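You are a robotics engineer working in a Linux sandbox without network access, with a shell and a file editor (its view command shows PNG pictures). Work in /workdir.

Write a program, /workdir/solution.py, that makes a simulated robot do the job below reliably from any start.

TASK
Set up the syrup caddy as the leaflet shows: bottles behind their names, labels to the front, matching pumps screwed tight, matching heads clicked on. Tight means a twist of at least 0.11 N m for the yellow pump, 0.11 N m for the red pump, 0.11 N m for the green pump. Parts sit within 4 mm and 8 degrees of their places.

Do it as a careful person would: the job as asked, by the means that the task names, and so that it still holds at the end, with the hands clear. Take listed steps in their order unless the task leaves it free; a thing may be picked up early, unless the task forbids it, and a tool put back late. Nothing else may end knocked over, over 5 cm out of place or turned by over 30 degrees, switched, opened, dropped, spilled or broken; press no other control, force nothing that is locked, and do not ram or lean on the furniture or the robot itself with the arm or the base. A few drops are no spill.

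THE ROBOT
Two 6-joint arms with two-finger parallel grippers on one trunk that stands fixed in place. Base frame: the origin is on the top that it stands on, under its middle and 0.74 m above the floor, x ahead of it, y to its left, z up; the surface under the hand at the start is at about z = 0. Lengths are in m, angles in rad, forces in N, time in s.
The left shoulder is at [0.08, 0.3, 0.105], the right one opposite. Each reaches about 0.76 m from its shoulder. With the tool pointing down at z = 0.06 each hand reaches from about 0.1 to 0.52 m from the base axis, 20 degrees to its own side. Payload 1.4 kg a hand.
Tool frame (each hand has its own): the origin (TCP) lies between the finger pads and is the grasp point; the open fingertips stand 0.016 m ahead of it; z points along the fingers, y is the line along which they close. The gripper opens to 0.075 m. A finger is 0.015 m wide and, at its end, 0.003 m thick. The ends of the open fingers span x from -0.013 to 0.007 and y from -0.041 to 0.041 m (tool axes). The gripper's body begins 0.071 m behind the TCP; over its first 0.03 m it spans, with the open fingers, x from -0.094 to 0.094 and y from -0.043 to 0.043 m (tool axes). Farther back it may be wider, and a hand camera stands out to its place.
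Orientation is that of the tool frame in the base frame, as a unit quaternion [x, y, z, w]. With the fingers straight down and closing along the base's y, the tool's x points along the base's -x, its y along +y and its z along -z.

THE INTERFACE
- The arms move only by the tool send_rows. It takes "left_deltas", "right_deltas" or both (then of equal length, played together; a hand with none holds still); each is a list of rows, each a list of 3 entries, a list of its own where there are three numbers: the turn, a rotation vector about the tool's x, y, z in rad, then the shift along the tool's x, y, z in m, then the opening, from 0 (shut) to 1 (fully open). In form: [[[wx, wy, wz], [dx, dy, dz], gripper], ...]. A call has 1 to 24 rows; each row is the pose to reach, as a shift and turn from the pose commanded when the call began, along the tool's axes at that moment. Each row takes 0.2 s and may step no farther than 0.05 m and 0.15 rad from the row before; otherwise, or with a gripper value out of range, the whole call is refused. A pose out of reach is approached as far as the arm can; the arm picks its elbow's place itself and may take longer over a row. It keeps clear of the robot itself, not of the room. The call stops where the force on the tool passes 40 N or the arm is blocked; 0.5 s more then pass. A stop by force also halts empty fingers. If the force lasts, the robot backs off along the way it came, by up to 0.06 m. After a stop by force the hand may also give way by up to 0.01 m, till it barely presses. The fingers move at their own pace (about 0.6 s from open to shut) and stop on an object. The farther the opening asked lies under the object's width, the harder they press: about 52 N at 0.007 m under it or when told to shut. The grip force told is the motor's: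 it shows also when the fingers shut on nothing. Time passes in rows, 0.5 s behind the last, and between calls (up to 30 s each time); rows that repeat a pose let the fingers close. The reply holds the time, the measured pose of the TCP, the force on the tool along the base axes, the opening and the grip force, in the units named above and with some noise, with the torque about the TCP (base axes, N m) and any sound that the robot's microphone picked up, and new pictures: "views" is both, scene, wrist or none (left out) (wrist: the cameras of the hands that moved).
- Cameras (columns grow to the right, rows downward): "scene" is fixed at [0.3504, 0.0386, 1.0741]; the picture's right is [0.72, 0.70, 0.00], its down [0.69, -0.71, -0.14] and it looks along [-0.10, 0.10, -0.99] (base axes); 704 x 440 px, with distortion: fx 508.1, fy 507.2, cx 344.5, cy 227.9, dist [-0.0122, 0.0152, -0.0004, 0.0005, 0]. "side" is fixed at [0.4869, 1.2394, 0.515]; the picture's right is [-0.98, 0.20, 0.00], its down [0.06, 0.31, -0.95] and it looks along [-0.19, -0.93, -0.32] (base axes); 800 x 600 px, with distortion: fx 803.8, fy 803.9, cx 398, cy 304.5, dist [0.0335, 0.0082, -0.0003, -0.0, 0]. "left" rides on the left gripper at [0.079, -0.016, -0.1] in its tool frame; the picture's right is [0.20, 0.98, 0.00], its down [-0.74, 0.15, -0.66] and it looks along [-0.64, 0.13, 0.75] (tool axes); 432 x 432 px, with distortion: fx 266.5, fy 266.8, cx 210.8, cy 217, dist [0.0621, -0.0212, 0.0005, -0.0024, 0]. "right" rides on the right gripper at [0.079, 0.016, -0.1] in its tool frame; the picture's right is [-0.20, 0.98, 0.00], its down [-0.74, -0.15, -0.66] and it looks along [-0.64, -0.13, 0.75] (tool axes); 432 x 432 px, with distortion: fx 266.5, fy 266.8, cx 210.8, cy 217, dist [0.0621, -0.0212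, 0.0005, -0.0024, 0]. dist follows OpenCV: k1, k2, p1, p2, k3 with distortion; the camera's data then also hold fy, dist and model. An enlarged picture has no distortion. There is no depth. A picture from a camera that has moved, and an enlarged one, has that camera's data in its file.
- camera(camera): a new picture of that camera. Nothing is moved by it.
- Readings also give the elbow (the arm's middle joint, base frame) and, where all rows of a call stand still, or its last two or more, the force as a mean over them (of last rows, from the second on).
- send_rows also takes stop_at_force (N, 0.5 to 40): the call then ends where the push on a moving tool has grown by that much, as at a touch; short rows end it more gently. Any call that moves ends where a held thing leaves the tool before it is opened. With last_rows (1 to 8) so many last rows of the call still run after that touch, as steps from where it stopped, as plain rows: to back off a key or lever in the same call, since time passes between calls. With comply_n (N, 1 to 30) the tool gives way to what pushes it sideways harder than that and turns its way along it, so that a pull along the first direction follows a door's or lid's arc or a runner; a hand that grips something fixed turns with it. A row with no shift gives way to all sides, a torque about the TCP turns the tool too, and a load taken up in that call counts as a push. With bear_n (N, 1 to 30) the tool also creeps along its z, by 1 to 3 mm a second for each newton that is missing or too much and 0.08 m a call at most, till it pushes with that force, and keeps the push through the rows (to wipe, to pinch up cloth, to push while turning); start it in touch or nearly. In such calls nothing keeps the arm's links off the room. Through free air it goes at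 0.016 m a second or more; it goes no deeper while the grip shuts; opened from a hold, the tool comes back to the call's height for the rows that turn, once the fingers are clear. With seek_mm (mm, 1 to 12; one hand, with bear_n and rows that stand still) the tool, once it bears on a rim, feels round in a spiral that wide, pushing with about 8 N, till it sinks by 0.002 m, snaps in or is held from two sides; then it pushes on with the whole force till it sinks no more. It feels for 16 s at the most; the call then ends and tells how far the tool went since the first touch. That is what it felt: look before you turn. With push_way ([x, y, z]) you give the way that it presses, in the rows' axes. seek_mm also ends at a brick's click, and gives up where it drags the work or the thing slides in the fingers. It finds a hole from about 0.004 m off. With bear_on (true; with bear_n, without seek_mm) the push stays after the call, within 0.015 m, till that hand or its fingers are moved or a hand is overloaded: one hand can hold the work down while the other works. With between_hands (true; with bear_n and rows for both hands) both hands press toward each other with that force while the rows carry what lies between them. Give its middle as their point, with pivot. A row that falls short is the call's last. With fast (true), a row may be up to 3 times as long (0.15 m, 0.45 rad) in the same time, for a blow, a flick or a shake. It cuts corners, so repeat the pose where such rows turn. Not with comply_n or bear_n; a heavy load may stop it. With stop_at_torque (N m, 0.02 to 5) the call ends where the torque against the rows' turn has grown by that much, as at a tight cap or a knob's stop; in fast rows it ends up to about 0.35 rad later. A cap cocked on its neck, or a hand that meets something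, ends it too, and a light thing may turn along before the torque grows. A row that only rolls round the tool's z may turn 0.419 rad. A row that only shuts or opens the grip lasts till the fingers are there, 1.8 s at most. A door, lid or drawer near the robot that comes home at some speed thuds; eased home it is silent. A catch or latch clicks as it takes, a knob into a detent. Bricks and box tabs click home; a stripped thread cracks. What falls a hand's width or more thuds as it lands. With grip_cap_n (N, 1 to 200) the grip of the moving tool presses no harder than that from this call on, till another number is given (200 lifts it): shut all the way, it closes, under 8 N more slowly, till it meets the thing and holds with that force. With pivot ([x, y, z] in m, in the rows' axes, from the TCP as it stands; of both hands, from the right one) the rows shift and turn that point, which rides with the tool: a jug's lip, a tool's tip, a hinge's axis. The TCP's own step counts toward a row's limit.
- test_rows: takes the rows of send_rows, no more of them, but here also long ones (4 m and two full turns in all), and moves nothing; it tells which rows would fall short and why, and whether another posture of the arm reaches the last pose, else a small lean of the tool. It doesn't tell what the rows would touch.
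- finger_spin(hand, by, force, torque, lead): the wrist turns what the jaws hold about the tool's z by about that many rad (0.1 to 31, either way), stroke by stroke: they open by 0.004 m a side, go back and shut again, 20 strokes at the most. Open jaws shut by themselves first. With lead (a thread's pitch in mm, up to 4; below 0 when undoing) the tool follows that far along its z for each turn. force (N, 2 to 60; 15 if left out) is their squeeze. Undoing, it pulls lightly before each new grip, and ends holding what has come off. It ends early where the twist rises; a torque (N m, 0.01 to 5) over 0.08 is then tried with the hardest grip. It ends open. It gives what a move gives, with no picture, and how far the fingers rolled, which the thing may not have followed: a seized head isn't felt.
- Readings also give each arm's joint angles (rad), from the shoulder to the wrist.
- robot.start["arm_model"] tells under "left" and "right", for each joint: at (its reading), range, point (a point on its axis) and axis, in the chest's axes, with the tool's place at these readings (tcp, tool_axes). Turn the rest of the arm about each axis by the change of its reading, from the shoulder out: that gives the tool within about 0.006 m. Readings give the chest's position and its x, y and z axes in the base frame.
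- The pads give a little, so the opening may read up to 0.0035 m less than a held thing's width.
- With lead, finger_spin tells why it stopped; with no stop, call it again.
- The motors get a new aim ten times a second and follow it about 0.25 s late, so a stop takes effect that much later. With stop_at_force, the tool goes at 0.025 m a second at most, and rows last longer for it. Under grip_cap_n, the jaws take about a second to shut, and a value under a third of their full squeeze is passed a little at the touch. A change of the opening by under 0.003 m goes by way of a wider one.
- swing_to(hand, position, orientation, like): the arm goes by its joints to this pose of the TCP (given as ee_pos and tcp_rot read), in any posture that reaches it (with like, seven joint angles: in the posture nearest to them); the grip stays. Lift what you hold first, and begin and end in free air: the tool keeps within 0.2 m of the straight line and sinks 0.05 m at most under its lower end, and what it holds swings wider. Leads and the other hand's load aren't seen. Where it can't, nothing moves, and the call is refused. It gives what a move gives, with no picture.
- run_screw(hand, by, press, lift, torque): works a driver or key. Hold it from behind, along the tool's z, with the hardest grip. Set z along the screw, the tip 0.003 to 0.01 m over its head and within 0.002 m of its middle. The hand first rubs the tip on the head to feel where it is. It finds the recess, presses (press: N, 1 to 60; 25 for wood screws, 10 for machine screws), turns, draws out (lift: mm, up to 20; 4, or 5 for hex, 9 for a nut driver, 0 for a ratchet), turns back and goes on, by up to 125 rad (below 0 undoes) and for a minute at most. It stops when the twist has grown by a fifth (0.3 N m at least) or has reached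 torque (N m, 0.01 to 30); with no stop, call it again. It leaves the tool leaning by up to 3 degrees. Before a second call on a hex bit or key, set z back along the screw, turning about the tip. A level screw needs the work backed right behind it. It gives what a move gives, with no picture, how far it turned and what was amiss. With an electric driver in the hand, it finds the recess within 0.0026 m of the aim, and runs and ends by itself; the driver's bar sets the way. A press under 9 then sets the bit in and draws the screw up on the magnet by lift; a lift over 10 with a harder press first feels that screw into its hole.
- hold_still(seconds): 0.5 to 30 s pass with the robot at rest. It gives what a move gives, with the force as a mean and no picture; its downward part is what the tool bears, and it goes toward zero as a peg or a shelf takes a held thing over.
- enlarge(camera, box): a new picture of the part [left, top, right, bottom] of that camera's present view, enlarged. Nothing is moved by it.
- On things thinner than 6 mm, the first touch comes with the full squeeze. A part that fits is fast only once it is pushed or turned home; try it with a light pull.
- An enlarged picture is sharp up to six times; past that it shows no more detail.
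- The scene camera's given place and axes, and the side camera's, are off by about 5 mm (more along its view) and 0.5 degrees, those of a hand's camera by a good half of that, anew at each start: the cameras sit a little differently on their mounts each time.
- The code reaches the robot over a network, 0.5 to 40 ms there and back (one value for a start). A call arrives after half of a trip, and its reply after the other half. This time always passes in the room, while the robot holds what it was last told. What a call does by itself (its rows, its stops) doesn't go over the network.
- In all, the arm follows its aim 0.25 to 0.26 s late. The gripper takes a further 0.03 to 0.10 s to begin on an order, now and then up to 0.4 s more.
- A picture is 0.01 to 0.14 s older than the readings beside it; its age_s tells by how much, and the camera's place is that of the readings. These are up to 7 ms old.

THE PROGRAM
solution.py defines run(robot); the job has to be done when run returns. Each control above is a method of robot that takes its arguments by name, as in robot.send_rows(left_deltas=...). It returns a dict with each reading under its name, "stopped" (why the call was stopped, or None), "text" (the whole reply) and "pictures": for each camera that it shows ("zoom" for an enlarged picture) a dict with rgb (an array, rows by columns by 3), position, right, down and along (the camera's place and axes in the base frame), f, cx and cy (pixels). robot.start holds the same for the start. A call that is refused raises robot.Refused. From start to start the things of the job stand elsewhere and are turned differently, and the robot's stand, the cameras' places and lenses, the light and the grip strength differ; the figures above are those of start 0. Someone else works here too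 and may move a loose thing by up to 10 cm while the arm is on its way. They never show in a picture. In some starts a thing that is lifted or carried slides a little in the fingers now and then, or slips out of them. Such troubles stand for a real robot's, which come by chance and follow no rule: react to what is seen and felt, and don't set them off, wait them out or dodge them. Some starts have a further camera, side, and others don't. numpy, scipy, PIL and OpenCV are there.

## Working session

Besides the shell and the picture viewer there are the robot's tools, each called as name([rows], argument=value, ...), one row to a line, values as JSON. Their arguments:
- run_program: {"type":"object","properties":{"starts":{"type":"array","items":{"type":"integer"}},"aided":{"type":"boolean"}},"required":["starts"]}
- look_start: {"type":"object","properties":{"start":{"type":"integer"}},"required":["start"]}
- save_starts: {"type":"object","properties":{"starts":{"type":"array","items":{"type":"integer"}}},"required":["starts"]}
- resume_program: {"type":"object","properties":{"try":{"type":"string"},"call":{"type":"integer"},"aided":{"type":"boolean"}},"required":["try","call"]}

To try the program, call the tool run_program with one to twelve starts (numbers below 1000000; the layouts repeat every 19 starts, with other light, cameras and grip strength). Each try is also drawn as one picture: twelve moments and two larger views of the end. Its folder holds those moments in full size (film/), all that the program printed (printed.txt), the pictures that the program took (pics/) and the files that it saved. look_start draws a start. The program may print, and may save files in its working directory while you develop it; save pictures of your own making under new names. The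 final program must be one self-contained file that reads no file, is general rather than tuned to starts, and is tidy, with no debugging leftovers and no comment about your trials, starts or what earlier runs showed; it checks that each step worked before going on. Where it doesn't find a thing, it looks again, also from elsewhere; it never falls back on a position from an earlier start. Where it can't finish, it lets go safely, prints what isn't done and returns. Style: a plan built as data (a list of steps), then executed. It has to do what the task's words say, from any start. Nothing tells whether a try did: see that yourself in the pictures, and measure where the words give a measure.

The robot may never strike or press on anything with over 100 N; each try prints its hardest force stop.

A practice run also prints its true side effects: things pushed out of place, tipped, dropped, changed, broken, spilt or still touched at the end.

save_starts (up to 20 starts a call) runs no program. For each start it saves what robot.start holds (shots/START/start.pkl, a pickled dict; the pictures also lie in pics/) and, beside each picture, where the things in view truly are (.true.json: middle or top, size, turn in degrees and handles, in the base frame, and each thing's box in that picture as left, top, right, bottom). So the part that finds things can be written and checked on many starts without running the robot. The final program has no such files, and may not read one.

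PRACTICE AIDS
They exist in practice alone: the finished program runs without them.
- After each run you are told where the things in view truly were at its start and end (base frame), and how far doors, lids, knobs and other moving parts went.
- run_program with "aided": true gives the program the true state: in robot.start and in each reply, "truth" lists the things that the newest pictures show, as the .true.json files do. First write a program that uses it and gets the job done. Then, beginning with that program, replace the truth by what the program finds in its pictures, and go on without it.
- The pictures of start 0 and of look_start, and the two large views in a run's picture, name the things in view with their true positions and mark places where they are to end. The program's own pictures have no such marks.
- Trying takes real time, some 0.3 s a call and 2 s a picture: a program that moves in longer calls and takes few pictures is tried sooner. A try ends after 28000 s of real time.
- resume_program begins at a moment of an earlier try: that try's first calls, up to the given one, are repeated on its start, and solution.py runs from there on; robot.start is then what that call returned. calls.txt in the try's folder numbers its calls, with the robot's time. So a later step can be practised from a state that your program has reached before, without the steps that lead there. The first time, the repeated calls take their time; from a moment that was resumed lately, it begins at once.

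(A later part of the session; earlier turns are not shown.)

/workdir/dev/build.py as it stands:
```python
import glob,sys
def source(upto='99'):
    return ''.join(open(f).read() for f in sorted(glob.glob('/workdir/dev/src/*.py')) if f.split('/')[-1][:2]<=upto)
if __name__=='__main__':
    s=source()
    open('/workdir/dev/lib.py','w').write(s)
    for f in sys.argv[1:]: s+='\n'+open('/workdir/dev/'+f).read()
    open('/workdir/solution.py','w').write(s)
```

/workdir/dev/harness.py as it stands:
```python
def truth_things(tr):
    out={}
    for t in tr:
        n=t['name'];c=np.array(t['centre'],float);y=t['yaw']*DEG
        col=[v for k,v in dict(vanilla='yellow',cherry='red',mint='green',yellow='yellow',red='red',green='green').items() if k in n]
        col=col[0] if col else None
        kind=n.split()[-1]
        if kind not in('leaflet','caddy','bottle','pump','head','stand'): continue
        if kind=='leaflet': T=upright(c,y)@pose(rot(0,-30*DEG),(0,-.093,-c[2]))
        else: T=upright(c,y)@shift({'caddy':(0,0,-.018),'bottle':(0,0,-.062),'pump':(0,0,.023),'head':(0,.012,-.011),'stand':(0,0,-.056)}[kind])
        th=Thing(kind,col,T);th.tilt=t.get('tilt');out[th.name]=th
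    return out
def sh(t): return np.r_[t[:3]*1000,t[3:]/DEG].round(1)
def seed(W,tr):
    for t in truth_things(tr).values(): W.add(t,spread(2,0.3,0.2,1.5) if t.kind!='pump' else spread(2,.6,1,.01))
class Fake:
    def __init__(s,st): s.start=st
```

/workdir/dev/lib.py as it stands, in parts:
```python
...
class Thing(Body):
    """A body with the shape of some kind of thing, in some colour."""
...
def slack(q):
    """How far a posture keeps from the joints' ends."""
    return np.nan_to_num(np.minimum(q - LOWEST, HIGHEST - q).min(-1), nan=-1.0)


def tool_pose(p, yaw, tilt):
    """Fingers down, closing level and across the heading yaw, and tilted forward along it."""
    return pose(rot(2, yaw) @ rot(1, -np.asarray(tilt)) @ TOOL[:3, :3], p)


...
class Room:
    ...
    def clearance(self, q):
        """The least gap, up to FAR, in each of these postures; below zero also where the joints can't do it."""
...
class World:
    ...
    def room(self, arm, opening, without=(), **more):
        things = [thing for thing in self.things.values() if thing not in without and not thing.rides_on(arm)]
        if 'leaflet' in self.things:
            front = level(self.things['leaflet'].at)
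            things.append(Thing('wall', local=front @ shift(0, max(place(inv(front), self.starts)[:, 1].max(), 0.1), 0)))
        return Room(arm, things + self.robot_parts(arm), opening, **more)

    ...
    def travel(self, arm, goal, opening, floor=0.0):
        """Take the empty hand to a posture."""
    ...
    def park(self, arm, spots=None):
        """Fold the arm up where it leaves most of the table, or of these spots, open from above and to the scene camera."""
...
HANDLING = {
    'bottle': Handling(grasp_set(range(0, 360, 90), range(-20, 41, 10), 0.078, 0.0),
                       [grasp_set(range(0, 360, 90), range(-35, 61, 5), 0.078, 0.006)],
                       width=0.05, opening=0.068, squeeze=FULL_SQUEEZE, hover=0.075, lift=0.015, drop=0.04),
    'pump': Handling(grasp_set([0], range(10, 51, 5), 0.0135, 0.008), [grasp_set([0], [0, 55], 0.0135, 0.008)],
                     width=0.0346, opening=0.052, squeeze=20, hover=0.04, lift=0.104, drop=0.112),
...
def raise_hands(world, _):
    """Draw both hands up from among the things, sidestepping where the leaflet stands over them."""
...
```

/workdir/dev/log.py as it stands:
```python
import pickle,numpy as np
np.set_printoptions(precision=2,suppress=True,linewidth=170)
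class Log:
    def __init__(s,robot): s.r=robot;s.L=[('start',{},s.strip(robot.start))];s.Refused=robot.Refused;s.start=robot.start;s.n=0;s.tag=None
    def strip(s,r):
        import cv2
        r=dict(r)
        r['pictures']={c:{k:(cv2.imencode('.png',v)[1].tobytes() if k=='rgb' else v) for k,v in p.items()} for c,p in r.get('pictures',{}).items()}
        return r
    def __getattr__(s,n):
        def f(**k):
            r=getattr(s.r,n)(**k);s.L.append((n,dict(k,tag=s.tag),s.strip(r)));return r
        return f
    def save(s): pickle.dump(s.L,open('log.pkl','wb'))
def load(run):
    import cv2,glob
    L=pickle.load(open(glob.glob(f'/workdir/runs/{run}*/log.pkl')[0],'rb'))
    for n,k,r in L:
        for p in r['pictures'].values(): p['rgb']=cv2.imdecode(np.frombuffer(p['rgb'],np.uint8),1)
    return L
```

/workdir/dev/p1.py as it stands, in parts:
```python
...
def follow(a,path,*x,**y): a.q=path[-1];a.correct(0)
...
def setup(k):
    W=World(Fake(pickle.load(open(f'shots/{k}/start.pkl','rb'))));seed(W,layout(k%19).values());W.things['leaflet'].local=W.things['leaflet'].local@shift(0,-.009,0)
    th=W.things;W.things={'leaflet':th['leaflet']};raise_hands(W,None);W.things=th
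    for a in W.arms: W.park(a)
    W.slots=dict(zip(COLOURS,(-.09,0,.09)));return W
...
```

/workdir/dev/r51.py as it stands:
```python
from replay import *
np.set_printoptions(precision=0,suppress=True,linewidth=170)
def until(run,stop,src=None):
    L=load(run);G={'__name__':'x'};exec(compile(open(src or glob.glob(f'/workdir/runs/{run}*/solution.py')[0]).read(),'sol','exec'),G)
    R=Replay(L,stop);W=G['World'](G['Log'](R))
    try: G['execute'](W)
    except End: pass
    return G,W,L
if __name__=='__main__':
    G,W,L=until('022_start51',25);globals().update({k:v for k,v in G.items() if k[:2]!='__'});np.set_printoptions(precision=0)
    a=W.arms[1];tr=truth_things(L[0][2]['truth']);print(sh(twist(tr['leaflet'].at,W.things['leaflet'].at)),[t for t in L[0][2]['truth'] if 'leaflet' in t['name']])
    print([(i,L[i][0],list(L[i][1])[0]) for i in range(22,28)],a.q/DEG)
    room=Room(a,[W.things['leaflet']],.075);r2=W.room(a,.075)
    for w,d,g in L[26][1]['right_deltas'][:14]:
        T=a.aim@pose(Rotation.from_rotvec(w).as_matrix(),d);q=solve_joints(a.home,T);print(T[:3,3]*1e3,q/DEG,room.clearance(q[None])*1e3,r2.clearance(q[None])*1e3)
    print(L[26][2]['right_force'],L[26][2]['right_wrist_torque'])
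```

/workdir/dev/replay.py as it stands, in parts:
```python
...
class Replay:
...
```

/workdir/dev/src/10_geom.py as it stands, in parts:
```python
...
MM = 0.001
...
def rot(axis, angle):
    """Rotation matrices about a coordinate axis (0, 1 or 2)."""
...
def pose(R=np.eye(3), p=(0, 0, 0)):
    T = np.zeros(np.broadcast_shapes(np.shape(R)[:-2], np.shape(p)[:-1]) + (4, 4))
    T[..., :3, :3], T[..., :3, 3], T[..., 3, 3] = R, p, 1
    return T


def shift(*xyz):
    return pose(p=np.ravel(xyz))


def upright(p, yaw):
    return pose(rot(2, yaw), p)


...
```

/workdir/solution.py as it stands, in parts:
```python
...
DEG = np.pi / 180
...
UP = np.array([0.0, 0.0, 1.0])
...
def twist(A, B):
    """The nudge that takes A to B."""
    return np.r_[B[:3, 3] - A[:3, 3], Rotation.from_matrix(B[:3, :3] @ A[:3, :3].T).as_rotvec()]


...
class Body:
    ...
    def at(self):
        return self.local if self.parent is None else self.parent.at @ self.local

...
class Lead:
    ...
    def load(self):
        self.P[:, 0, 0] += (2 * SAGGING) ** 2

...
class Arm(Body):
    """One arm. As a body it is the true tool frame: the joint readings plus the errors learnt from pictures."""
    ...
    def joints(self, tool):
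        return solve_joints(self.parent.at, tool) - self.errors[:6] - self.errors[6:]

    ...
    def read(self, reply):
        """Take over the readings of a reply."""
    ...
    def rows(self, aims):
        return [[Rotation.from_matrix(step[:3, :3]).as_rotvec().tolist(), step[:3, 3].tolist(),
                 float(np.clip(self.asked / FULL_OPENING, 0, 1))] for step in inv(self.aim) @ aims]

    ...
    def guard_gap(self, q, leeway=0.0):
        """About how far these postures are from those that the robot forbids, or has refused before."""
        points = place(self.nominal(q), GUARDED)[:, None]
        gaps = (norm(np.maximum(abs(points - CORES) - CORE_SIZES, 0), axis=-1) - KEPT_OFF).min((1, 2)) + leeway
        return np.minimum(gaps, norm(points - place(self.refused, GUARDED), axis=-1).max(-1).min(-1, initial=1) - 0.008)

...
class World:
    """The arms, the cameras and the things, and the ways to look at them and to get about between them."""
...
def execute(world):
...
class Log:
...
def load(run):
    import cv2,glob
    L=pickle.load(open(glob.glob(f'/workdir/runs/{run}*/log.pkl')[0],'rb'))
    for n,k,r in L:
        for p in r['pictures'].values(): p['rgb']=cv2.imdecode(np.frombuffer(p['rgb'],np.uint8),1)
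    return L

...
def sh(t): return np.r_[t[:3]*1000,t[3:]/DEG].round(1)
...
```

run_program(starts=[82,73,72,70,65,62,74,79,76,69,78,66], aided=true)

```text
start 82: the program ran to its end; ended at 937 s after 959 calls; force stops 0; side effects: none; picture: runs/025_start82/film.png
truly, at the start (base frame, m): small vanilla bottle middle [0.378, 0.469, 0.062], turned 34.0 degrees; small cherry bottle middle [0.445, 0.194, 0.062], turned -154.0 degrees; small mint bottle middle [0.473, 0.304, 0.062], turned 44.0 degrees; yellow pump middle [0.278, 0.043, 0.089], turned -153.0 degrees; yellow pump head middle [0.132, 0.237, 0.011], turned -172.0 degrees; red pump middle [0.388, 0.099, 0.089], turned -153.0 degrees; red pump head middle [0.117, 0.089, 0.011], turned -122.0 degrees; green pump middle [0.333, 0.071, 0.089], turned -153.0 degrees; green pump head middle [0.189, -0.04, 0.011], turned -147.0 degrees; syrup caddy middle [0.279, 0.251, 0.018], turned -135.0 degrees; pump stand middle [0.333, 0.071, 0.056], turned -153.0 degrees; syrup leaflet middle [0.495, -0.065, 0.133], turned -139.0 degrees
truly, at the end (base frame, m): small vanilla bottle middle [0.343, 0.315, 0.071], turned -138.0 degrees; small cherry bottle middle [0.279, 0.251, 0.071], turned -138.0 degrees; small mint bottle middle [0.216, 0.188, 0.071], turned -137.0 degrees; yellow pump middle [0.343, 0.315, 0.096], turned -108.0 degrees; yellow pump head middle [0.132, 0.237, 0.011], turned -172.0 degrees; red pump middle [0.279, 0.251, 0.096], turned -137.0 degrees; red pump head middle [0.271, 0.259, 0.165], turned -135.0 degrees; green pump middle [0.216, 0.188, 0.096], turned -151.0 degrees; green pump head middle [0.207, 0.196, 0.165], turned -135.0 degrees; syrup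 leaflet middle [0.495, -0.065, 0.133], turned -139.0 degrees
Could not get the yellow head within reach: no hand can take the yellow head. 145
Could not get the yellow head within reach: no hand can take the yellow head. 215
Could not get the yellow head within reach: no hand can take the yellow head. 283
Could not get the yellow head within reach: no hand can take the yellow head. 351
Could not get the yellow head within reach: no hand can take the yellow head. 419
Could not click the yellow head on: no hand can take the yellow head to its place. 826
Could not click the green head on: the green head is not where it was thought to be. 874
Could not click the yellow head on: no hand can take the yellow head to its place. 885
Could not click the yellow head on: no hand can take the yellow head to its place. 927
Could not click the yellow head on: no hand can take the yellow head to its place. 935
Could not click the yellow head on: no hand can take the yellow head to its place. 943
Not done: click the yellow head on.

start 73: the program ran to its end; ended at 1023 s after 713 calls; force stops 0; side effects: none; picture: runs/025_start73/film.png
truly, at the start (base frame, m): small vanilla bottle middle [0.37, 0.387, 0.062], turned -118.0 degrees; small cherry bottle middle [0.448, 0.099, 0.062], turned -124.0 degrees; small mint bottle middle [0.496, 0.276, 0.062], turned 38.0 degrees; yellow pump middle [0.242, -0.026, 0.089], turned -163.0 degrees; yellow pump head middle [0.093, 0.162, 0.011], turned 26.0 degrees; red pump middle [0.36, 0.01, 0.089], turned -163.0 degrees; red pump head middle [0.072, 0.092, 0.011], turned -154.0 degrees; green pump middle [0.301, -0.008, 0.089], turned -163.0 degrees; green pump head middle [0.144, -0.111, 0.011], turned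 -129.0 degrees; syrup caddy middle [0.279, 0.18, 0.018], turned -135.0 degrees; pump stand middle [0.301, -0.008, 0.056], turned -163.0 degrees; syrup leaflet middle [0.544, -0.075, 0.133], turned -131.0 degrees
truly, at the end (base frame, m): small vanilla bottle middle [0.343, 0.244, 0.071], turned -138.0 degrees; small cherry bottle middle [0.28, 0.18, 0.071], turned -137.0 degrees; small mint bottle middle [0.216, 0.117, 0.071], turned -135.0 degrees; yellow pump middle [0.343, 0.244, 0.096], turned -120.0 degrees; yellow pump head middle [0.335, 0.252, 0.165], turned -135.0 degrees; red pump middle [0.28, 0.18, 0.096], turned -152.0 degrees; red pump head middle [0.271, 0.189, 0.165], turned -135.0 degrees; green pump middle [0.216, 0.117, 0.096], turned -165.0 degrees; green pump head middle [0.208, 0.126, 0.165], turned -135.0 degrees
Could not click the red head on: the red head is not where it was thought to be. 598
The caddy is set up.

start 72: the program ran to its end; ended at 973 s after 674 calls; force stops 0; side effects: none; picture: runs/025_start72/film.png
truly, at the start (base frame, m): small vanilla bottle middle [0.379, 0.327, 0.062], turned -131.0 degrees; small cherry bottle middle [0.449, 0.057, 0.062], turned 37.0 degrees; small mint bottle middle [0.538, 0.132, 0.062], turned -34.0 degrees; yellow pump middle [0.304, -0.113, 0.089], turned -142.0 degrees; yellow pump head middle [0.096, 0.072, 0.011], turned -161.0 degrees; red pump middle [0.402, -0.037, 0.089], turned -142.0 degrees; red pump head middle [0.104, -0.051, 0.011], turned -81.0 degrees; green pump middle [0.353, -0.075, 0.089], turned -142.0 degrees; green pump head middle [0.019, -0.106, 0.011], turned -166.0 degrees; syrup caddy middle [0.279, 0.11, 0.018], turned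 -135.0 degrees; pump stand middle [0.353, -0.075, 0.056], turned -142.0 degrees; syrup leaflet middle [0.526, -0.16, 0.133], turned -137.0 degrees
truly, at the end (base frame, m): small vanilla bottle middle [0.343, 0.173, 0.071], turned -137.0 degrees; small cherry bottle middle [0.279, 0.109, 0.071], turned -137.0 degrees; small mint bottle middle [0.216, 0.045, 0.071], turned -135.0 degrees; yellow pump middle [0.343, 0.173, 0.096], turned -118.0 degrees; yellow pump head middle [0.335, 0.182, 0.165], turned -135.0 degrees; red pump middle [0.279, 0.109, 0.096], turned -151.0 degrees; red pump head middle [0.271, 0.118, 0.165], turned -135.0 degrees; green pump middle [0.216, 0.045, 0.096], turned -149.0 degrees; green pump head middle [0.208, 0.054, 0.165], turned -135.0 degrees; syrup leaflet middle [0.526, -0.16, 0.133], turned -137.0 degrees; pump stand middle [0.353, -0.075, 0.056], turned -142.0 degrees
The caddy is set up.

start 70: the program ran to its end; ended at 939 s after 595 calls; force stops 0; side effects: none; picture: runs/025_start70/film.png
truly, at the start (base frame, m): small vanilla bottle middle [0.461, 0.224, 0.062], turned 54.0 degrees; small cherry bottle middle [0.398, 0.124, 0.062], turned -46.0 degrees; small mint bottle middle [0.495, 0.395, 0.062], turned -120.0 degrees; yellow pump middle [0.225, -0.07, 0.089], turned -127.0 degrees; yellow pump head middle [0.164, 0.114, 0.011], turned -56.0 degrees; red pump middle [0.3, 0.028, 0.089], turned -127.0 degrees; red pump head middle [0.067, 0.049, 0.011], turned -117.0 degrees; green pump middle [0.262, -0.021, 0.089], turned -127.0 degrees; green pump head middle [0.124, 0.002, 0.011], turned 77.0 degrees; syrup caddy middle [0.315, 0.216, 0.018], turned -135.0 degrees;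 syrup leaflet middle [0.463, -0.088, 0.133], turned -136.0 degrees; pump stand middle [0.262, -0.021, 0.056], turned -127.0 degrees
truly, at the end (base frame, m): small vanilla bottle middle [0.379, 0.279, 0.071], turned -137.0 degrees; small cherry bottle middle [0.315, 0.216, 0.071], turned -138.0 degrees; small mint bottle middle [0.251, 0.151, 0.071], turned -135.0 degrees; yellow pump middle [0.379, 0.279, 0.096], turned -65.0 degrees; yellow pump head middle [0.37, 0.288, 0.165], turned -135.0 degrees; red pump middle [0.315, 0.216, 0.096], turned -94.0 degrees; red pump head middle [0.306, 0.224, 0.165], turned -135.0 degrees; green pump middle [0.251, 0.151, 0.096], turned -105.0 degrees; green pump head middle [0.243, 0.159, 0.165], turned -135.0 degrees; syrup leaflet middle [0.463, -0.088, 0.133], turned -136.0 degrees
Could not click the yellow head on: the yellow head is not where it was thought to be. 466
The caddy is set up.

start 65: the program ran to its end; ended at 978 s after 656 calls; force stops 0; side effects: none; picture: runs/025_start65/film.png
truly, at the start (base frame, m): small vanilla bottle middle [0.392, 0.26, 0.062], turned -153.0 degrees; small cherry bottle middle [0.353, 0.099, 0.062], turned -7.0 degrees; small mint bottle middle [0.503, 0.131, 0.062], turned -98.0 degrees; yellow pump middle [0.218, -0.133, 0.089], turned -120.0 degrees; yellow pump head middle [0.108, 0.026, 0.011], turned -150.0 degrees; red pump middle [0.279, -0.026, 0.089], turned -120.0 degrees; red pump head middle [0.087, -0.052, 0.011], turned -123.0 degrees; green pump middle [0.249, -0.08, 0.089], turned -120.0 degrees; green pump head middle [0.049, 0.103, 0.011], turned -144.0 degrees; syrup caddy middle [0.244, 0.145, 0.018], turned -135.0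 degrees; pump stand middle [0.249, -0.08, 0.056], turned -120.0 degrees; syrup leaflet middle [0.572, -0.053, 0.133], turned -131.0 degrees
truly, at the end (base frame, m): small vanilla bottle middle [0.308, 0.209, 0.071], turned -137.0 degrees; small cherry bottle middle [0.244, 0.144, 0.071], turned -136.0 degrees; small mint bottle middle [0.18, 0.081, 0.071], turned -137.0 degrees; yellow pump middle [0.308, 0.209, 0.096], turned -63.0 degrees; yellow pump head middle [0.299, 0.217, 0.165], turned -135.0 degrees; red pump middle [0.244, 0.144, 0.096], turned -105.0 degrees; red pump head middle [0.236, 0.153, 0.165], turned -135.0 degrees; green pump middle [0.18, 0.081, 0.096], turned -125.0 degrees; green pump head middle [0.172, 0.09, 0.165], turned -135.0 degrees; pump stand middle [0.249, -0.08, 0.056], turned -120.0 degrees; syrup leaflet middle [0.572, -0.053, 0.133], turned -131.0 degrees
Could not read the names on the caddy: no hand gets a view of the caddy. 40
The caddy is set up.

start 62: the program ran to its end; ended at 970 s after 655 calls; force stops 0; side effects: none; picture: runs/025_start62/film.png
truly, at the start (base frame, m): small vanilla bottle middle [0.331, 0.384, 0.062], turned -79.0 degrees; small cherry bottle middle [0.463, 0.158, 0.062], turned -158.0 degrees; small mint bottle middle [0.553, 0.309, 0.062], turned 52.0 degrees; yellow pump middle [0.278, 0.009, 0.089], turned -143.0 degrees; yellow pump head middle [0.136, 0.21, 0.011], turned -179.0 degrees; red pump middle [0.378, 0.083, 0.089], turned -143.0 degrees; red pump head middle [0.158, 0.046, 0.011], turned -152.0 degrees; green pump middle [0.328, 0.046, 0.089], turned -143.0 degrees; green pump head middle [0.13, 0.002, 0.011], turned -125.0 degrees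; syrup caddy middle [0.315, 0.216, 0.018], turned -135.0 degrees; pump stand middle [0.328, 0.046, 0.056], turned -143.0 degrees; syrup leaflet middle [0.539, -0.087, 0.133], turned -136.0 degrees
truly, at the end (base frame, m): small vanilla bottle middle [0.378, 0.279, 0.071], turned -137.0 degrees; small cherry bottle middle [0.315, 0.216, 0.071], turned -138.0 degrees; small mint bottle middle [0.251, 0.152, 0.071], turned -137.0 degrees; yellow pump middle [0.378, 0.279, 0.096], turned -92.0 degrees; yellow pump head middle [0.37, 0.288, 0.165], turned -135.0 degrees; red pump middle [0.315, 0.216, 0.096], turned -121.0 degrees; red pump head middle [0.306, 0.224, 0.165], turned -135.0 degrees; green pump middle [0.251, 0.152, 0.096], turned -151.0 degrees; green pump head middle [0.243, 0.16, 0.165], turned -135.0 degrees; syrup leaflet middle [0.539, -0.087, 0.133], turned -136.0 degrees
Could not stand the green bottle behind its name: the green bottle does not sit right. 209
The caddy is set up.

start 74: the program ran to its end; ended at 929 s after 624 calls; force stops 0; side effects: none; picture: runs/025_start74/film.png
truly, at the start (base frame, m): small vanilla bottle middle [0.456, 0.37, 0.062], turned -103.0 degrees; small cherry bottle middle [0.429, 0.167, 0.062], turned 34.0 degrees; small mint bottle middle [0.584, 0.257, 0.062], turned -100.0 degrees; yellow pump middle [0.298, -0.023, 0.089], turned -113.0 degrees; yellow pump head middle [0.115, 0.18, 0.011], turned -178.0 degrees; red pump middle [0.347, 0.091, 0.089], turned -113.0 degrees; red pump head middle [0.07, 0.076, 0.011], turned -94.0 degrees; green pump middle [0.322, 0.034, 0.089], turned -113.0 degrees; green pump head middle [0.158, -0.078, 0.011], turned -108.0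 degrees; syrup caddy middle [0.315, 0.216, 0.018], turned -135.0 degrees; pump stand middle [0.322, 0.034, 0.056], turned -113.0 degrees; syrup leaflet middle [0.561, -0.038, 0.133], turned -137.0 degrees
truly, at the end (base frame, m): small vanilla bottle middle [0.378, 0.279, 0.071], turned -138.0 degrees; small cherry bottle middle [0.315, 0.215, 0.071], turned -137.0 degrees; small mint bottle middle [0.251, 0.152, 0.071], turned -137.0 degrees; yellow pump middle [0.378, 0.279, 0.096], turned -63.0 degrees; yellow pump head middle [0.37, 0.288, 0.165], turned -135.0 degrees; red pump middle [0.315, 0.215, 0.096], turned -93.0 degrees; red pump head middle [0.306, 0.224, 0.165], turned -136.0 degrees; green pump middle [0.251, 0.152, 0.096], turned -110.0 degrees; green pump head middle [0.243, 0.16, 0.165], turned -135.0 degrees; syrup leaflet middle [0.561, -0.038, 0.133], turned -137.0 degrees; pump stand middle [0.322, 0.034, 0.056], turned -113.0 degrees
The caddy is set up.

start 79: the program ran to its end; ended at 947 s after 756 calls; force stops 0; side effects: none; picture: runs/025_start79/film.png
truly, at the start (base frame, m): small vanilla bottle middle [0.439, 0.37, 0.062], turned -128.0 degrees; small cherry bottle middle [0.464, 0.176, 0.062], turned -19.0 degrees; small mint bottle middle [0.535, 0.275, 0.062], turned -151.0 degrees; yellow pump middle [0.255, -0.03, 0.089], turned -143.0 degrees; yellow pump head middle [0.148, 0.216, 0.011], turned -152.0 degrees; red pump middle [0.354, 0.045, 0.089], turned -143.0 degrees; red pump head middle [0.103, 0.143, 0.011], turned -122.0 degrees; green pump middle [0.304, 0.007, 0.089], turned -143.0 degrees; green pump head middle [0.153, -0.048, 0.011], turned -131.0 degrees; syrup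 caddy middle [0.315, 0.216, 0.018], turned -135.0 degrees; pump stand middle [0.304, 0.007, 0.056], turned -143.0 degrees; syrup leaflet middle [0.562, -0.025, 0.133], turned -127.0 degrees
truly, at the end (base frame, m): small vanilla bottle middle [0.379, 0.279, 0.071], turned -137.0 degrees; small cherry bottle middle [0.315, 0.216, 0.071], turned -137.0 degrees; small mint bottle middle [0.251, 0.152, 0.071], turned -136.0 degrees; yellow pump middle [0.379, 0.279, 0.096], turned -91.0 degrees; yellow pump head middle [0.37, 0.288, 0.165], turned -135.0 degrees; red pump middle [0.315, 0.216, 0.096], turned -122.0 degrees; red pump head middle [0.306, 0.224, 0.165], turned -135.0 degrees; green pump middle [0.251, 0.152, 0.096], turned -136.0 degrees; green pump head middle [0.242, 0.16, 0.165], turned -135.0 degrees; pump stand middle [0.304, 0.007, 0.056], turned -143.0 degrees; syrup leaflet middle [0.562, -0.025, 0.133], turned -127.0 degrees
The caddy is set up.

start 76: the program ran to its end; ended at 957 s after 650 calls; force stops 0; side effects: none; picture: runs/025_start76/film.png
truly, at the start (base frame, m): small vanilla bottle middle [0.407, 0.279, 0.062], turned 78.0 degrees; small cherry bottle middle [0.424, 0.051, 0.062], turned -137.0 degrees; small mint bottle middle [0.497, 0.243, 0.062], turned -151.0 degrees; yellow pump middle [0.232, -0.161, 0.089], turned -130.0 degrees; yellow pump head middle [0.109, 0.015, 0.011], turned -149.0 degrees; red pump middle [0.312, -0.066, 0.089], turned -130.0 degrees; red pump head middle [0.156, -0.101, 0.011], turned -93.0 degrees; green pump middle [0.272, -0.113, 0.089], turned -130.0 degrees; green pump head middle [0.027, -0.116, 0.011], turned -126.0 degrees; syrup caddy middle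 [0.279, 0.11, 0.018], turned -135.0 degrees; pump stand middle [0.272, -0.113, 0.056], turned -130.0 degrees; syrup leaflet middle [0.524, -0.146, 0.133], turned -141.0 degrees
truly, at the end (base frame, m): small vanilla bottle middle [0.343, 0.173, 0.071], turned -137.0 degrees; small cherry bottle middle [0.279, 0.11, 0.071], turned -137.0 degrees; small mint bottle middle [0.216, 0.046, 0.071], turned -137.0 degrees; yellow pump middle [0.343, 0.173, 0.096], turned -93.0 degrees; yellow pump head middle [0.334, 0.182, 0.165], turned -135.0 degrees; red pump middle [0.279, 0.11, 0.096], turned -123.0 degrees; red pump head middle [0.271, 0.118, 0.165], turned -135.0 degrees; green pump middle [0.216, 0.046, 0.096], turned -123.0 degrees; green pump head middle [0.207, 0.054, 0.165], turned -135.0 degrees; syrup leaflet middle [0.524, -0.146, 0.133], turned -141.0 degrees; pump stand middle [0.272, -0.113, 0.056], turned -130.0 degrees
The caddy is set up.

start 69: the program ran to its end; ended at 916 s after 604 calls; force stops 0; side effects: none; picture: runs/025_start69/film.png
truly, at the start (base frame, m): small vanilla bottle middle [0.48, 0.287, 0.062], turned -92.0 degrees; small cherry bottle middle [0.441, 0.043, 0.062], turned -128.0 degrees; small mint bottle middle [0.559, 0.165, 0.062], turned -134.0 degrees; yellow pump middle [0.242, -0.122, 0.089], turned -139.0 degrees; yellow pump head middle [0.151, 0.059, 0.011], turned -178.0 degrees; red pump middle [0.335, -0.04, 0.089], turned -139.0 degrees; red pump head middle [0.113, -0.002, 0.011], turned -133.0 degrees; green pump middle [0.289, -0.081, 0.089], turned -139.0 degrees; green pump head middle [0.137, -0.097, 0.011], turned -142.0 degrees; pump stand middle [0.289, -0.081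, 0.056], turned -139.0 degrees; syrup caddy middle [0.315, 0.145, 0.018], turned -135.0 degrees; syrup leaflet middle [0.501, -0.192, 0.133], turned -132.0 degrees
truly, at the end (base frame, m): small vanilla bottle middle [0.379, 0.208, 0.071], turned -137.0 degrees; small cherry bottle middle [0.314, 0.145, 0.071], turned -136.0 degrees; small mint bottle middle [0.251, 0.081, 0.071], turned -137.0 degrees; yellow pump middle [0.379, 0.208, 0.096], turned -92.0 degrees; yellow pump head middle [0.37, 0.217, 0.165], turned -135.0 degrees; red pump middle [0.314, 0.145, 0.096], turned -121.0 degrees; red pump head middle [0.306, 0.154, 0.165], turned -135.0 degrees; green pump middle [0.251, 0.081, 0.096], turned -124.0 degrees; green pump head middle [0.242, 0.09, 0.165], turned -135.0 degrees; syrup leaflet middle [0.501, -0.192, 0.133], turned -132.0 degrees; pump stand middle [0.289, -0.081, 0.056], turned -139.0 degrees
Could not stand the yellow bottle behind its name: the left arm was stopped: stopped in row 9 (left hand): the held thing left the tool; the commanded pose is now the measured one. 39
Could not stand the green bottle behind its name: the green bottle is not where it was thought to be. 90
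The caddy is set up.

start 78: the program ran to its end; ended at 935 s after 604 calls; force stops 0; side effects: none; picture: runs/025_start78/film.png
truly, at the start (base frame, m): small vanilla bottle middle [0.379, 0.367, 0.062], turned -47.0 degrees; small cherry bottle middle [0.438, 0.103, 0.062], turned 100.0 degrees; small mint bottle middle [0.541, 0.237, 0.062], turned 51.0 degrees; yellow pump middle [0.294, -0.071, 0.089], turned -164.0 degrees; yellow pump head middle [0.121, 0.098, 0.011], turned -131.0 degrees; red pump middle [0.413, -0.036, 0.089], turned -164.0 degrees; red pump head middle [0.158, 0.008, 0.011], turned 80.0 degrees; green pump middle [0.354, -0.054, 0.089], turned -164.0 degrees; green pump head middle [0.108, -0.056, 0.011], turned -107.0 degrees; syrup caddy middle [0.315, 0.145, 0.018], turned -135.0 degrees; pump stand middle [0.354, -0.054, 0.056], turned -164.0 degrees; syrup leaflet middle [0.566, -0.127, 0.133], turned -136.0 degrees
truly, at the end (base frame, m): small vanilla bottle middle [0.378, 0.209, 0.071], turned -137.0 degrees; small cherry bottle middle [0.315, 0.145, 0.071], turned -137.0 degrees; small mint bottle middle [0.251, 0.081, 0.071], turned -136.0 degrees; yellow pump middle [0.378, 0.209, 0.096], turned -120.0 degrees; yellow pump head middle [0.37, 0.217, 0.165], turned -135.0 degrees; red pump middle [0.315, 0.145, 0.096], turned -152.0 degrees; red pump head middle [0.306, 0.153, 0.165], turned -135.0 degrees; green pump middle [0.251, 0.081, 0.096], turned -165.0 degrees; green pump head middle [0.243, 0.089, 0.165], turned -136.0 degrees; syrup leaflet middle [0.566, -0.127, 0.133], turned -136.0 degrees
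The caddy is set up.

start 66: the program ran to its end; ended at 1014 s after 682 calls; force stops 0; side effects: none; picture: runs/025_start66/film.png
truly, at the start (base frame, m): small vanilla bottle middle [0.436, 0.372, 0.062], turned 59.0 degrees; small cherry bottle middle [0.478, 0.184, 0.062], turned 156.0 degrees; small mint bottle middle [0.524, 0.338, 0.062], turned -87.0 degrees; yellow pump middle [0.312, -0.056, 0.089], turned -112.0 degrees; yellow pump head middle [0.211, 0.05, 0.011], turned -156.0 degrees; red pump middle [0.359, 0.059, 0.089], turned -112.0 degrees; red pump head middle [0.133, 0.038, 0.011], turned -142.0 degrees; green pump middle [0.336, 0.001, 0.089], turned -112.0 degrees; green pump head middle [0.078, 0.092, 0.011], turned -147.0 degrees; syrup caddy middle [0.315, 0.216, 0.018], turned -135.0 degrees; pump stand middle [0.336, 0.001, 0.056], turned -112.0 degrees; syrup leaflet middle [0.554, -0.063, 0.133], turned -132.0 degrees
truly, at the end (base frame, m): small vanilla bottle middle [0.378, 0.279, 0.071], turned -137.0 degrees; small cherry bottle middle [0.315, 0.215, 0.071], turned -137.0 degrees; small mint bottle middle [0.251, 0.152, 0.071], turned -137.0 degrees; yellow pump middle [0.378, 0.279, 0.096], turned -18.0 degrees; yellow pump head middle [0.37, 0.288, 0.165], turned -135.0 degrees; red pump middle [0.315, 0.215, 0.096], turned -93.0 degrees; red pump head middle [0.306, 0.224, 0.165], turned -135.0 degrees; green pump middle [0.251, 0.152, 0.096], turned -92.0 degrees; green pump head middle [0.243, 0.16, 0.165], turned -135.0 degrees
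Could not click the yellow head on: the yellow head is not where it was thought to be. 488
The caddy is set up.
```

```bash
cd /workdir/dev; cat > r54.py <<'E'
from r51 import *
import re
L=load('025_start82');G={'__name__':'x'};exec(compile(open('/workdir/runs/025_start82/solution.py').read(),'sol','exec'),G);globals().update({k:v for k,v in G.items() if k[:2]!='__'});np.set_printoptions(precision=0)
R=Replay(L,146);W=World(Log(R));al=Arm.allows;rows=[]
def allows(a,T):
    n=R.i;r=al(a,T);t=W.things['yellow head'];q=a.joints(T)
    rows.append((a.hand[0],round(np.arctan2(-T[0,1],T[1,1])/DEG),round(np.arcsin(T[:3,2]@np.cross(T[:3,1],UP))/DEG),round(1e3*(inv(T)@t.at)[1,3]),round(1e3*a.guard_gap(q[None])[0]),bool(r),re.findall(r'row 1: ([^;]*)',L[R.i][2]['text'])[:1] if R.i>n else '-'));return r
Arm.allows=allows
try: execute(W)
except End: pass
print(Counter((r[0],r[5],str(r[6])[:50]) for r in rows));print(sorted({r[1:6] for r in rows},key=lambda r:-r[3])[:30]);print([a.q/DEG for a in W.arms],[sh(twist(a.home,a.parent.at)) for a in W.arms],W.things['yellow head'].at[:3,3]*1e3,W.trained)
E
python3 r54.py
```

```text
Could not get the yellow head within reach: no hand can take the yellow head. 145
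Counter({('r', False, '["the arm would meet the robot\'s body"]'): 120})
[(118, 46, 7, 4, False), (124, 46, 0, 3, False), (130, 46, -14, 2, False), (124, 46, -7, 1, False), (124, 43, 7, 1, False), (118, 46, 0, 1, False), (112, 46, 0, 0, False), (124, 46, -14, 0, False), (118, 43, 7, 0, False), (118, 46, -7, 0, False), (118, 40, 14, -1, False), (112, 43, 7, -1, False), (130, 43, -14, -1, False), (124, 43, 0, -1, False), (124, 43, -7, -2, False), (118, 43, 0, -2, False), (118, 46, -14, -2, False), (118, 40, 7, -3, False), (124, 40, 7, -3, False), (112, 46, -7, -3, False), (124, 43, -14, -3, False), (124, 40, 0, -4, False), (118, 43, -7, -4, False), (112, 43, 0, -4, False), (124, 37, 14, -4, False), (118, 37, 14, -4, False), (130, 40, -7, -5, False), (130, 40, -14, -5, False), (112, 40, 7, -5, False), (112, 37, 14, -5, False)]
[array([68., -5., 57., 80., -0., -0.]), array([ 13., -38.,  83.,  81.,  -1.,  -1.])] [array([-7.,  2.,  1., -0., -0.,  0.]), array([0., 0., 0., 0., 0., 0.])] [130. 231.   0.] {<x.Arm object at 0x7fbc10d34d70>}
```

```bash
cd /workdir/dev; cat > p11.py <<'E'
from p1 import *
np.set_printoptions(precision=0)
W=setup(6);t=W.things['yellow head'];h=HANDLING['head'];follow(W.arms[0],np.array([[1.2,-.1,1,1.4,0,0]]))
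for arm in W.arms:
 for lean in(0,-12,12,-20,20,-28,28):
  for aside in(0,-.008,.008):
    if lean*aside>0 and 0: continue
    Y,Ti=[x.ravel() for x in np.meshgrid(np.r_[30:151:6,-144:-35:6],range(-38,49,3))]
    G=tool_pose((.0125+abs(np.sin(lean*DEG))*(.012+abs(aside)))*UP,Y*DEG,Ti*DEG)@pose(rot(0,lean*DEG))@shift(0,aside,-.0125)
    op=.044+1.3*abs(aside);q=arm.joints(t.at@G);cl=W.room(arm,op,without=[t],leeway=.1).clearance(q);ok=(cl>.004)&(slack(q)>.04)&(q[:,2]>.6)
    if ok.any():
        g=np.where(ok,arm.guard_gap(np.nan_to_num(q)),-1);i=g.argmax()
        if g[i]>0.004: print(arm.hand,'lean',lean,'aside',aside,'y',Y[i],'t',Ti[i],'g%.0f c%.0f'%(g[i]*1e3,cl[i]*1e3),q[i]/DEG)
E
python3 p11.py
```

```text
left lean -28 aside 0.008 y 138 t -17 g6 c5 [-61.   4. 133.  70.  18.  27.]
right lean 0 aside 0 y -66 t 43 g5 c5 [75. 39. 83. 26. 30. 38.]
right lean 0 aside 0.008 y -60 t 43 g5 c5 [75. 39. 81. 31. 33. 44.]
right lean -12 aside 0 y -72 t 40 g6 c5 [73. 47. 66. 44. 35. 40.]
right lean -12 aside -0.008 y -72 t 37 g5 c4 [73. 51. 57. 51. 33. 40.]
right lean -12 aside 0.008 y -66 t 43 g8 c4 [73. 47. 66. 46. 40. 46.]
right lean 12 aside 0 y -60 t 46 g6 c5 [76. 32. 96. 10. 25. 37.]
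right lean 12 aside -0.008 y -60 t 46 g8 c7 [76. 33. 94. 12. 25. 37.]
right lean 12 aside 0.008 y -54 t 46 g7 c4 [76. 33. 95. 14. 29. 42.]
right lean -20 aside 0 y -72 t 37 g6 c4 [72. 60. 41. 66. 40. 46.]
right lean -20 aside 0.008 y 138 t -23 g12 c5 [  73.   36.   90.   28.   15. -114.]
right lean 20 aside 0 y -48 t 46 g9 c4 [76. 31. 99.  7. 27. 44.]
right lean 20 aside -0.008 y -48 t 46 g10 c5 [75. 32. 97.  9. 28. 45.]
right lean 20 aside 0.008 y -48 t 46 g8 c4 [ 77.  30. 101.   6.  27.  44.]
right lean -28 aside 0.008 y -78 t 40 g12 c5 [71. 59. 43. 66. 46. 45.]
right lean 28 aside -0.008 y -42 t 46 g12 c5 [ 76.  29. 103.   1.  26.  46.]
```

```bash
cd /workdir/dev; cat > r5.py <<'E'
import traceback
def say(*a): pass
def run(robot):
    W=World(robot);out=[];rs=np.random.default_rng(0)
    try:
        seed(W,robot.start['truth']);th=W.things;W.things={};raise_hands(W,None);W.things=th
        for a in W.arms: W.park(a)
        t=Thing('head','yellow',upright([.132,.237,0],-172*DEG)@shift(0,.012,0));W.things.pop('yellow head',None)
        W.travel(W.arms[0],np.array([.8,-.1,1,1.4,0,0]),.075,.15);W.travel(W.arms[1],np.array([.6,-.1,1,1.4,0,0]),.075,.15)
        for arm in W.arms:
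            N=60000;Y,Ti,Le,As=rs.uniform(-180,180,N),rs.uniform(-45,60,N),rs.uniform(-35,35,N),rs.choice([0,-.01,.01],N)
            G=tool_pose((.0125+abs(np.sin(Le*DEG))*(.012+abs(As)))[:,None]*UP,Y*DEG,Ti*DEG)@pose(rot(0,Le*DEG))@pose(p=np.c_[0*As,As,0*As-.0125]);T=t.at@G
            q=arm.joints(T);ok=(slack(q)>.04)&(q[:,2]>.6);ok[ok]=arm.guard_gap(q[ok])>-.04;idx=np.flatnonzero(ok);cl=np.zeros(N)
            for a in(0,1):
                m=idx[(As[idx]!=0)==a];cl[m]=np.concatenate([W.room(arm,.044+.013*a,leeway=.1).clearance(q[c]) for c in np.array_split(m,20)])
            idx=np.flatnonzero(cl>.001);g=arm.guard_gap(q[idx]);idx=idx[np.argsort(-g-rs.uniform(0,.03,len(g)))][:500];print(len(g))
            for i in idx:
                m=-1
                for d in range(0,30,3):
                    S=inv(arm.aim)@shift(np.array([-.7,.71,0])*d*MM)@T[i]
                    tx=robot.test_rows(**{arm.hand+'_deltas':[[Rotation.from_matrix(S[:3,:3]).as_rotvec().tolist(),S[:3,3].tolist(),.58]]})['text']
                    if 'no clear' in tx: break
                    m=d
                out.append((arm.hand,Y[i],Ti[i],Le[i],As[i]*1e3,cl[i]*1e3,arm.guard_gap(q[[i]])[0]*1e3,m,T[i],tx))
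    except Exception: print(traceback.format_exc()[-300:])
    pickle.dump(out,open('probe3.pkl','wb'))
E
python3 build.py log.py harness.py r5.py
```

```text
(no output)
```

run_program(starts=[6], aided=true)

```text
start 6: the program ran to its end; ended at 155 s after 3331 calls; force stops 0; side effects: none; picture: runs/026_start6/film.png
truly, at the start (base frame, m): small vanilla bottle middle [0.378, 0.469, 0.062], turned 34.0 degrees; small cherry bottle middle [0.445, 0.194, 0.062], turned -154.0 degrees; small mint bottle middle [0.473, 0.304, 0.062], turned 44.0 degrees; yellow pump middle [0.278, 0.043, 0.089], turned -153.0 degrees; yellow pump head middle [0.132, 0.237, 0.011], turned -172.0 degrees; red pump middle [0.388, 0.099, 0.089], turned -153.0 degrees; red pump head middle [0.117, 0.089, 0.011], turned -122.0 degrees; green pump middle [0.333, 0.071, 0.089], turned -153.0 degrees; green pump head middle [0.189, -0.04, 0.011], turned -147.0 degrees; syrup caddy middle [0.279, 0.251, 0.018], turned -135.0 degrees; pump stand middle [0.333, 0.071, 0.056], turned -153.0 degrees; syrup leaflet middle [0.495, -0.065, 0.133], turned -139.0 degrees
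truly, at the end (base frame, m): small vanilla bottle middle [0.378, 0.469, 0.062], turned 34.0 degrees; small cherry bottle middle [0.445, 0.194, 0.062], turned -154.0 degrees; small mint bottle middle [0.473, 0.304, 0.062], turned 44.0 degrees; yellow pump middle [0.278, 0.043, 0.089], turned -153.0 degrees; yellow pump head middle [0.132, 0.237, 0.011], turned -172.0 degrees; red pump middle [0.388, 0.099, 0.089], turned -153.0 degrees; red pump head middle [0.117, 0.089, 0.011], turned -122.0 degrees; green pump middle [0.333, 0.071, 0.089], turned -153.0 degrees; green pump head middle [0.189, -0.04, 0.011], turned -147.0 degrees; syrup leaflet middle [0.495, -0.065, 0.133], turned -139.0 degrees; pump stand middle [0.333, 0.071, 0.056], turned -153.0 degrees; syrup caddy middle [0.279, 0.251, 0.018], turned -135.0 degrees
916
2764
```

```bash
cd /workdir/dev; python3 build.py log.py harness.py r2.py; python3 - <<'E'
import pickle,numpy as np,collections
o=pickle.load(open('/workdir/runs/026_start6/probe3.pkl','rb'))
print(collections.Counter((x[0],x[7]) for x in o))
for x in sorted([x for x in o if x[7]>=0],key=lambda x:-x[7]-min(x[5],6))[:28]: print(x[0][0],'y%.0f t%.0f lean%.0f a%.0f c%.0f g%.0f m%d'%x[1:8])
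E
```

```text
Counter({('left', -1): 305, ('right', -1): 224, ('right', 0): 59, ('right', 6): 34, ('right', 3): 32, ('left', 27): 30, ('right', 9): 30, ('right', 12): 28, ('left', 21): 27, ('left', 3): 25, ('right', 15): 21, ('left', 0): 20, ('right', 27): 20, ('left', 24): 19, ('right', 18): 19, ('right', 21): 19, ('left', 12): 18, ('left', 18): 18, ('left', 15): 18, ('right', 24): 14, ('left', 9): 11, ('left', 6): 9})
l y151 t-9 lean-6 a-10 c6 g-8 m27
l y158 t-3 lean-9 a-10 c6 g-8 m27
l y155 t-11 lean-11 a-10 c5 g2 m27
l y152 t-8 lean-11 a-10 c5 g-4 m27
l y154 t-0 lean-14 a-10 c5 g-9 m27
l y152 t-14 lean-5 a-10 c4 g-1 m27
l y148 t-16 lean-3 a-10 c4 g-2 m27
r y153 t-2 lean-14 a-10 c4 g-8 m27
l y151 t-1 lean-15 a-10 c4 g-8 m27
r y155 t-10 lean-14 a-10 c4 g2 m27
l y159 t-6 lean-12 a-10 c4 g-2 m27
l y150 t-4 lean-17 a-10 c3 g-4 m27
r y151 t-12 lean-17 a-10 c3 g5 m27
r y154 t-12 lean-17 a-10 c3 g6 m27
l y147 t-14 lean-17 a-10 c3 g6 m27
l y146 t-14 lean-6 a-10 c6 g-3 m24
l y153 t-3 lean-19 a-10 c3 g-3 m27
l y149 t-9 lean-30 a0 c3 g4 m27
l y150 t-1 lean-10 a-10 c6 g-16 m24
r y162 t-4 lean-20 a-10 c3 g1 m27
l y151 t-13 lean-18 a-10 c3 g7 m27
l y159 t-2 lean-10 a-10 c6 g-9 m24
l y148 t-10 lean-32 a0 c2 g6 m27
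l y149 t-5 lean-10 a-10 c5 g-10 m24
l y151 t-6 lean-35 a0 c2 g4 m27
r y146 t-15 lean-33 a0 c2 g10 m27
l y147 t-13 lean-33 a0 c2 g8 m27
l y150 t-0 lean-22 a-10 c2 g-5 m27
```

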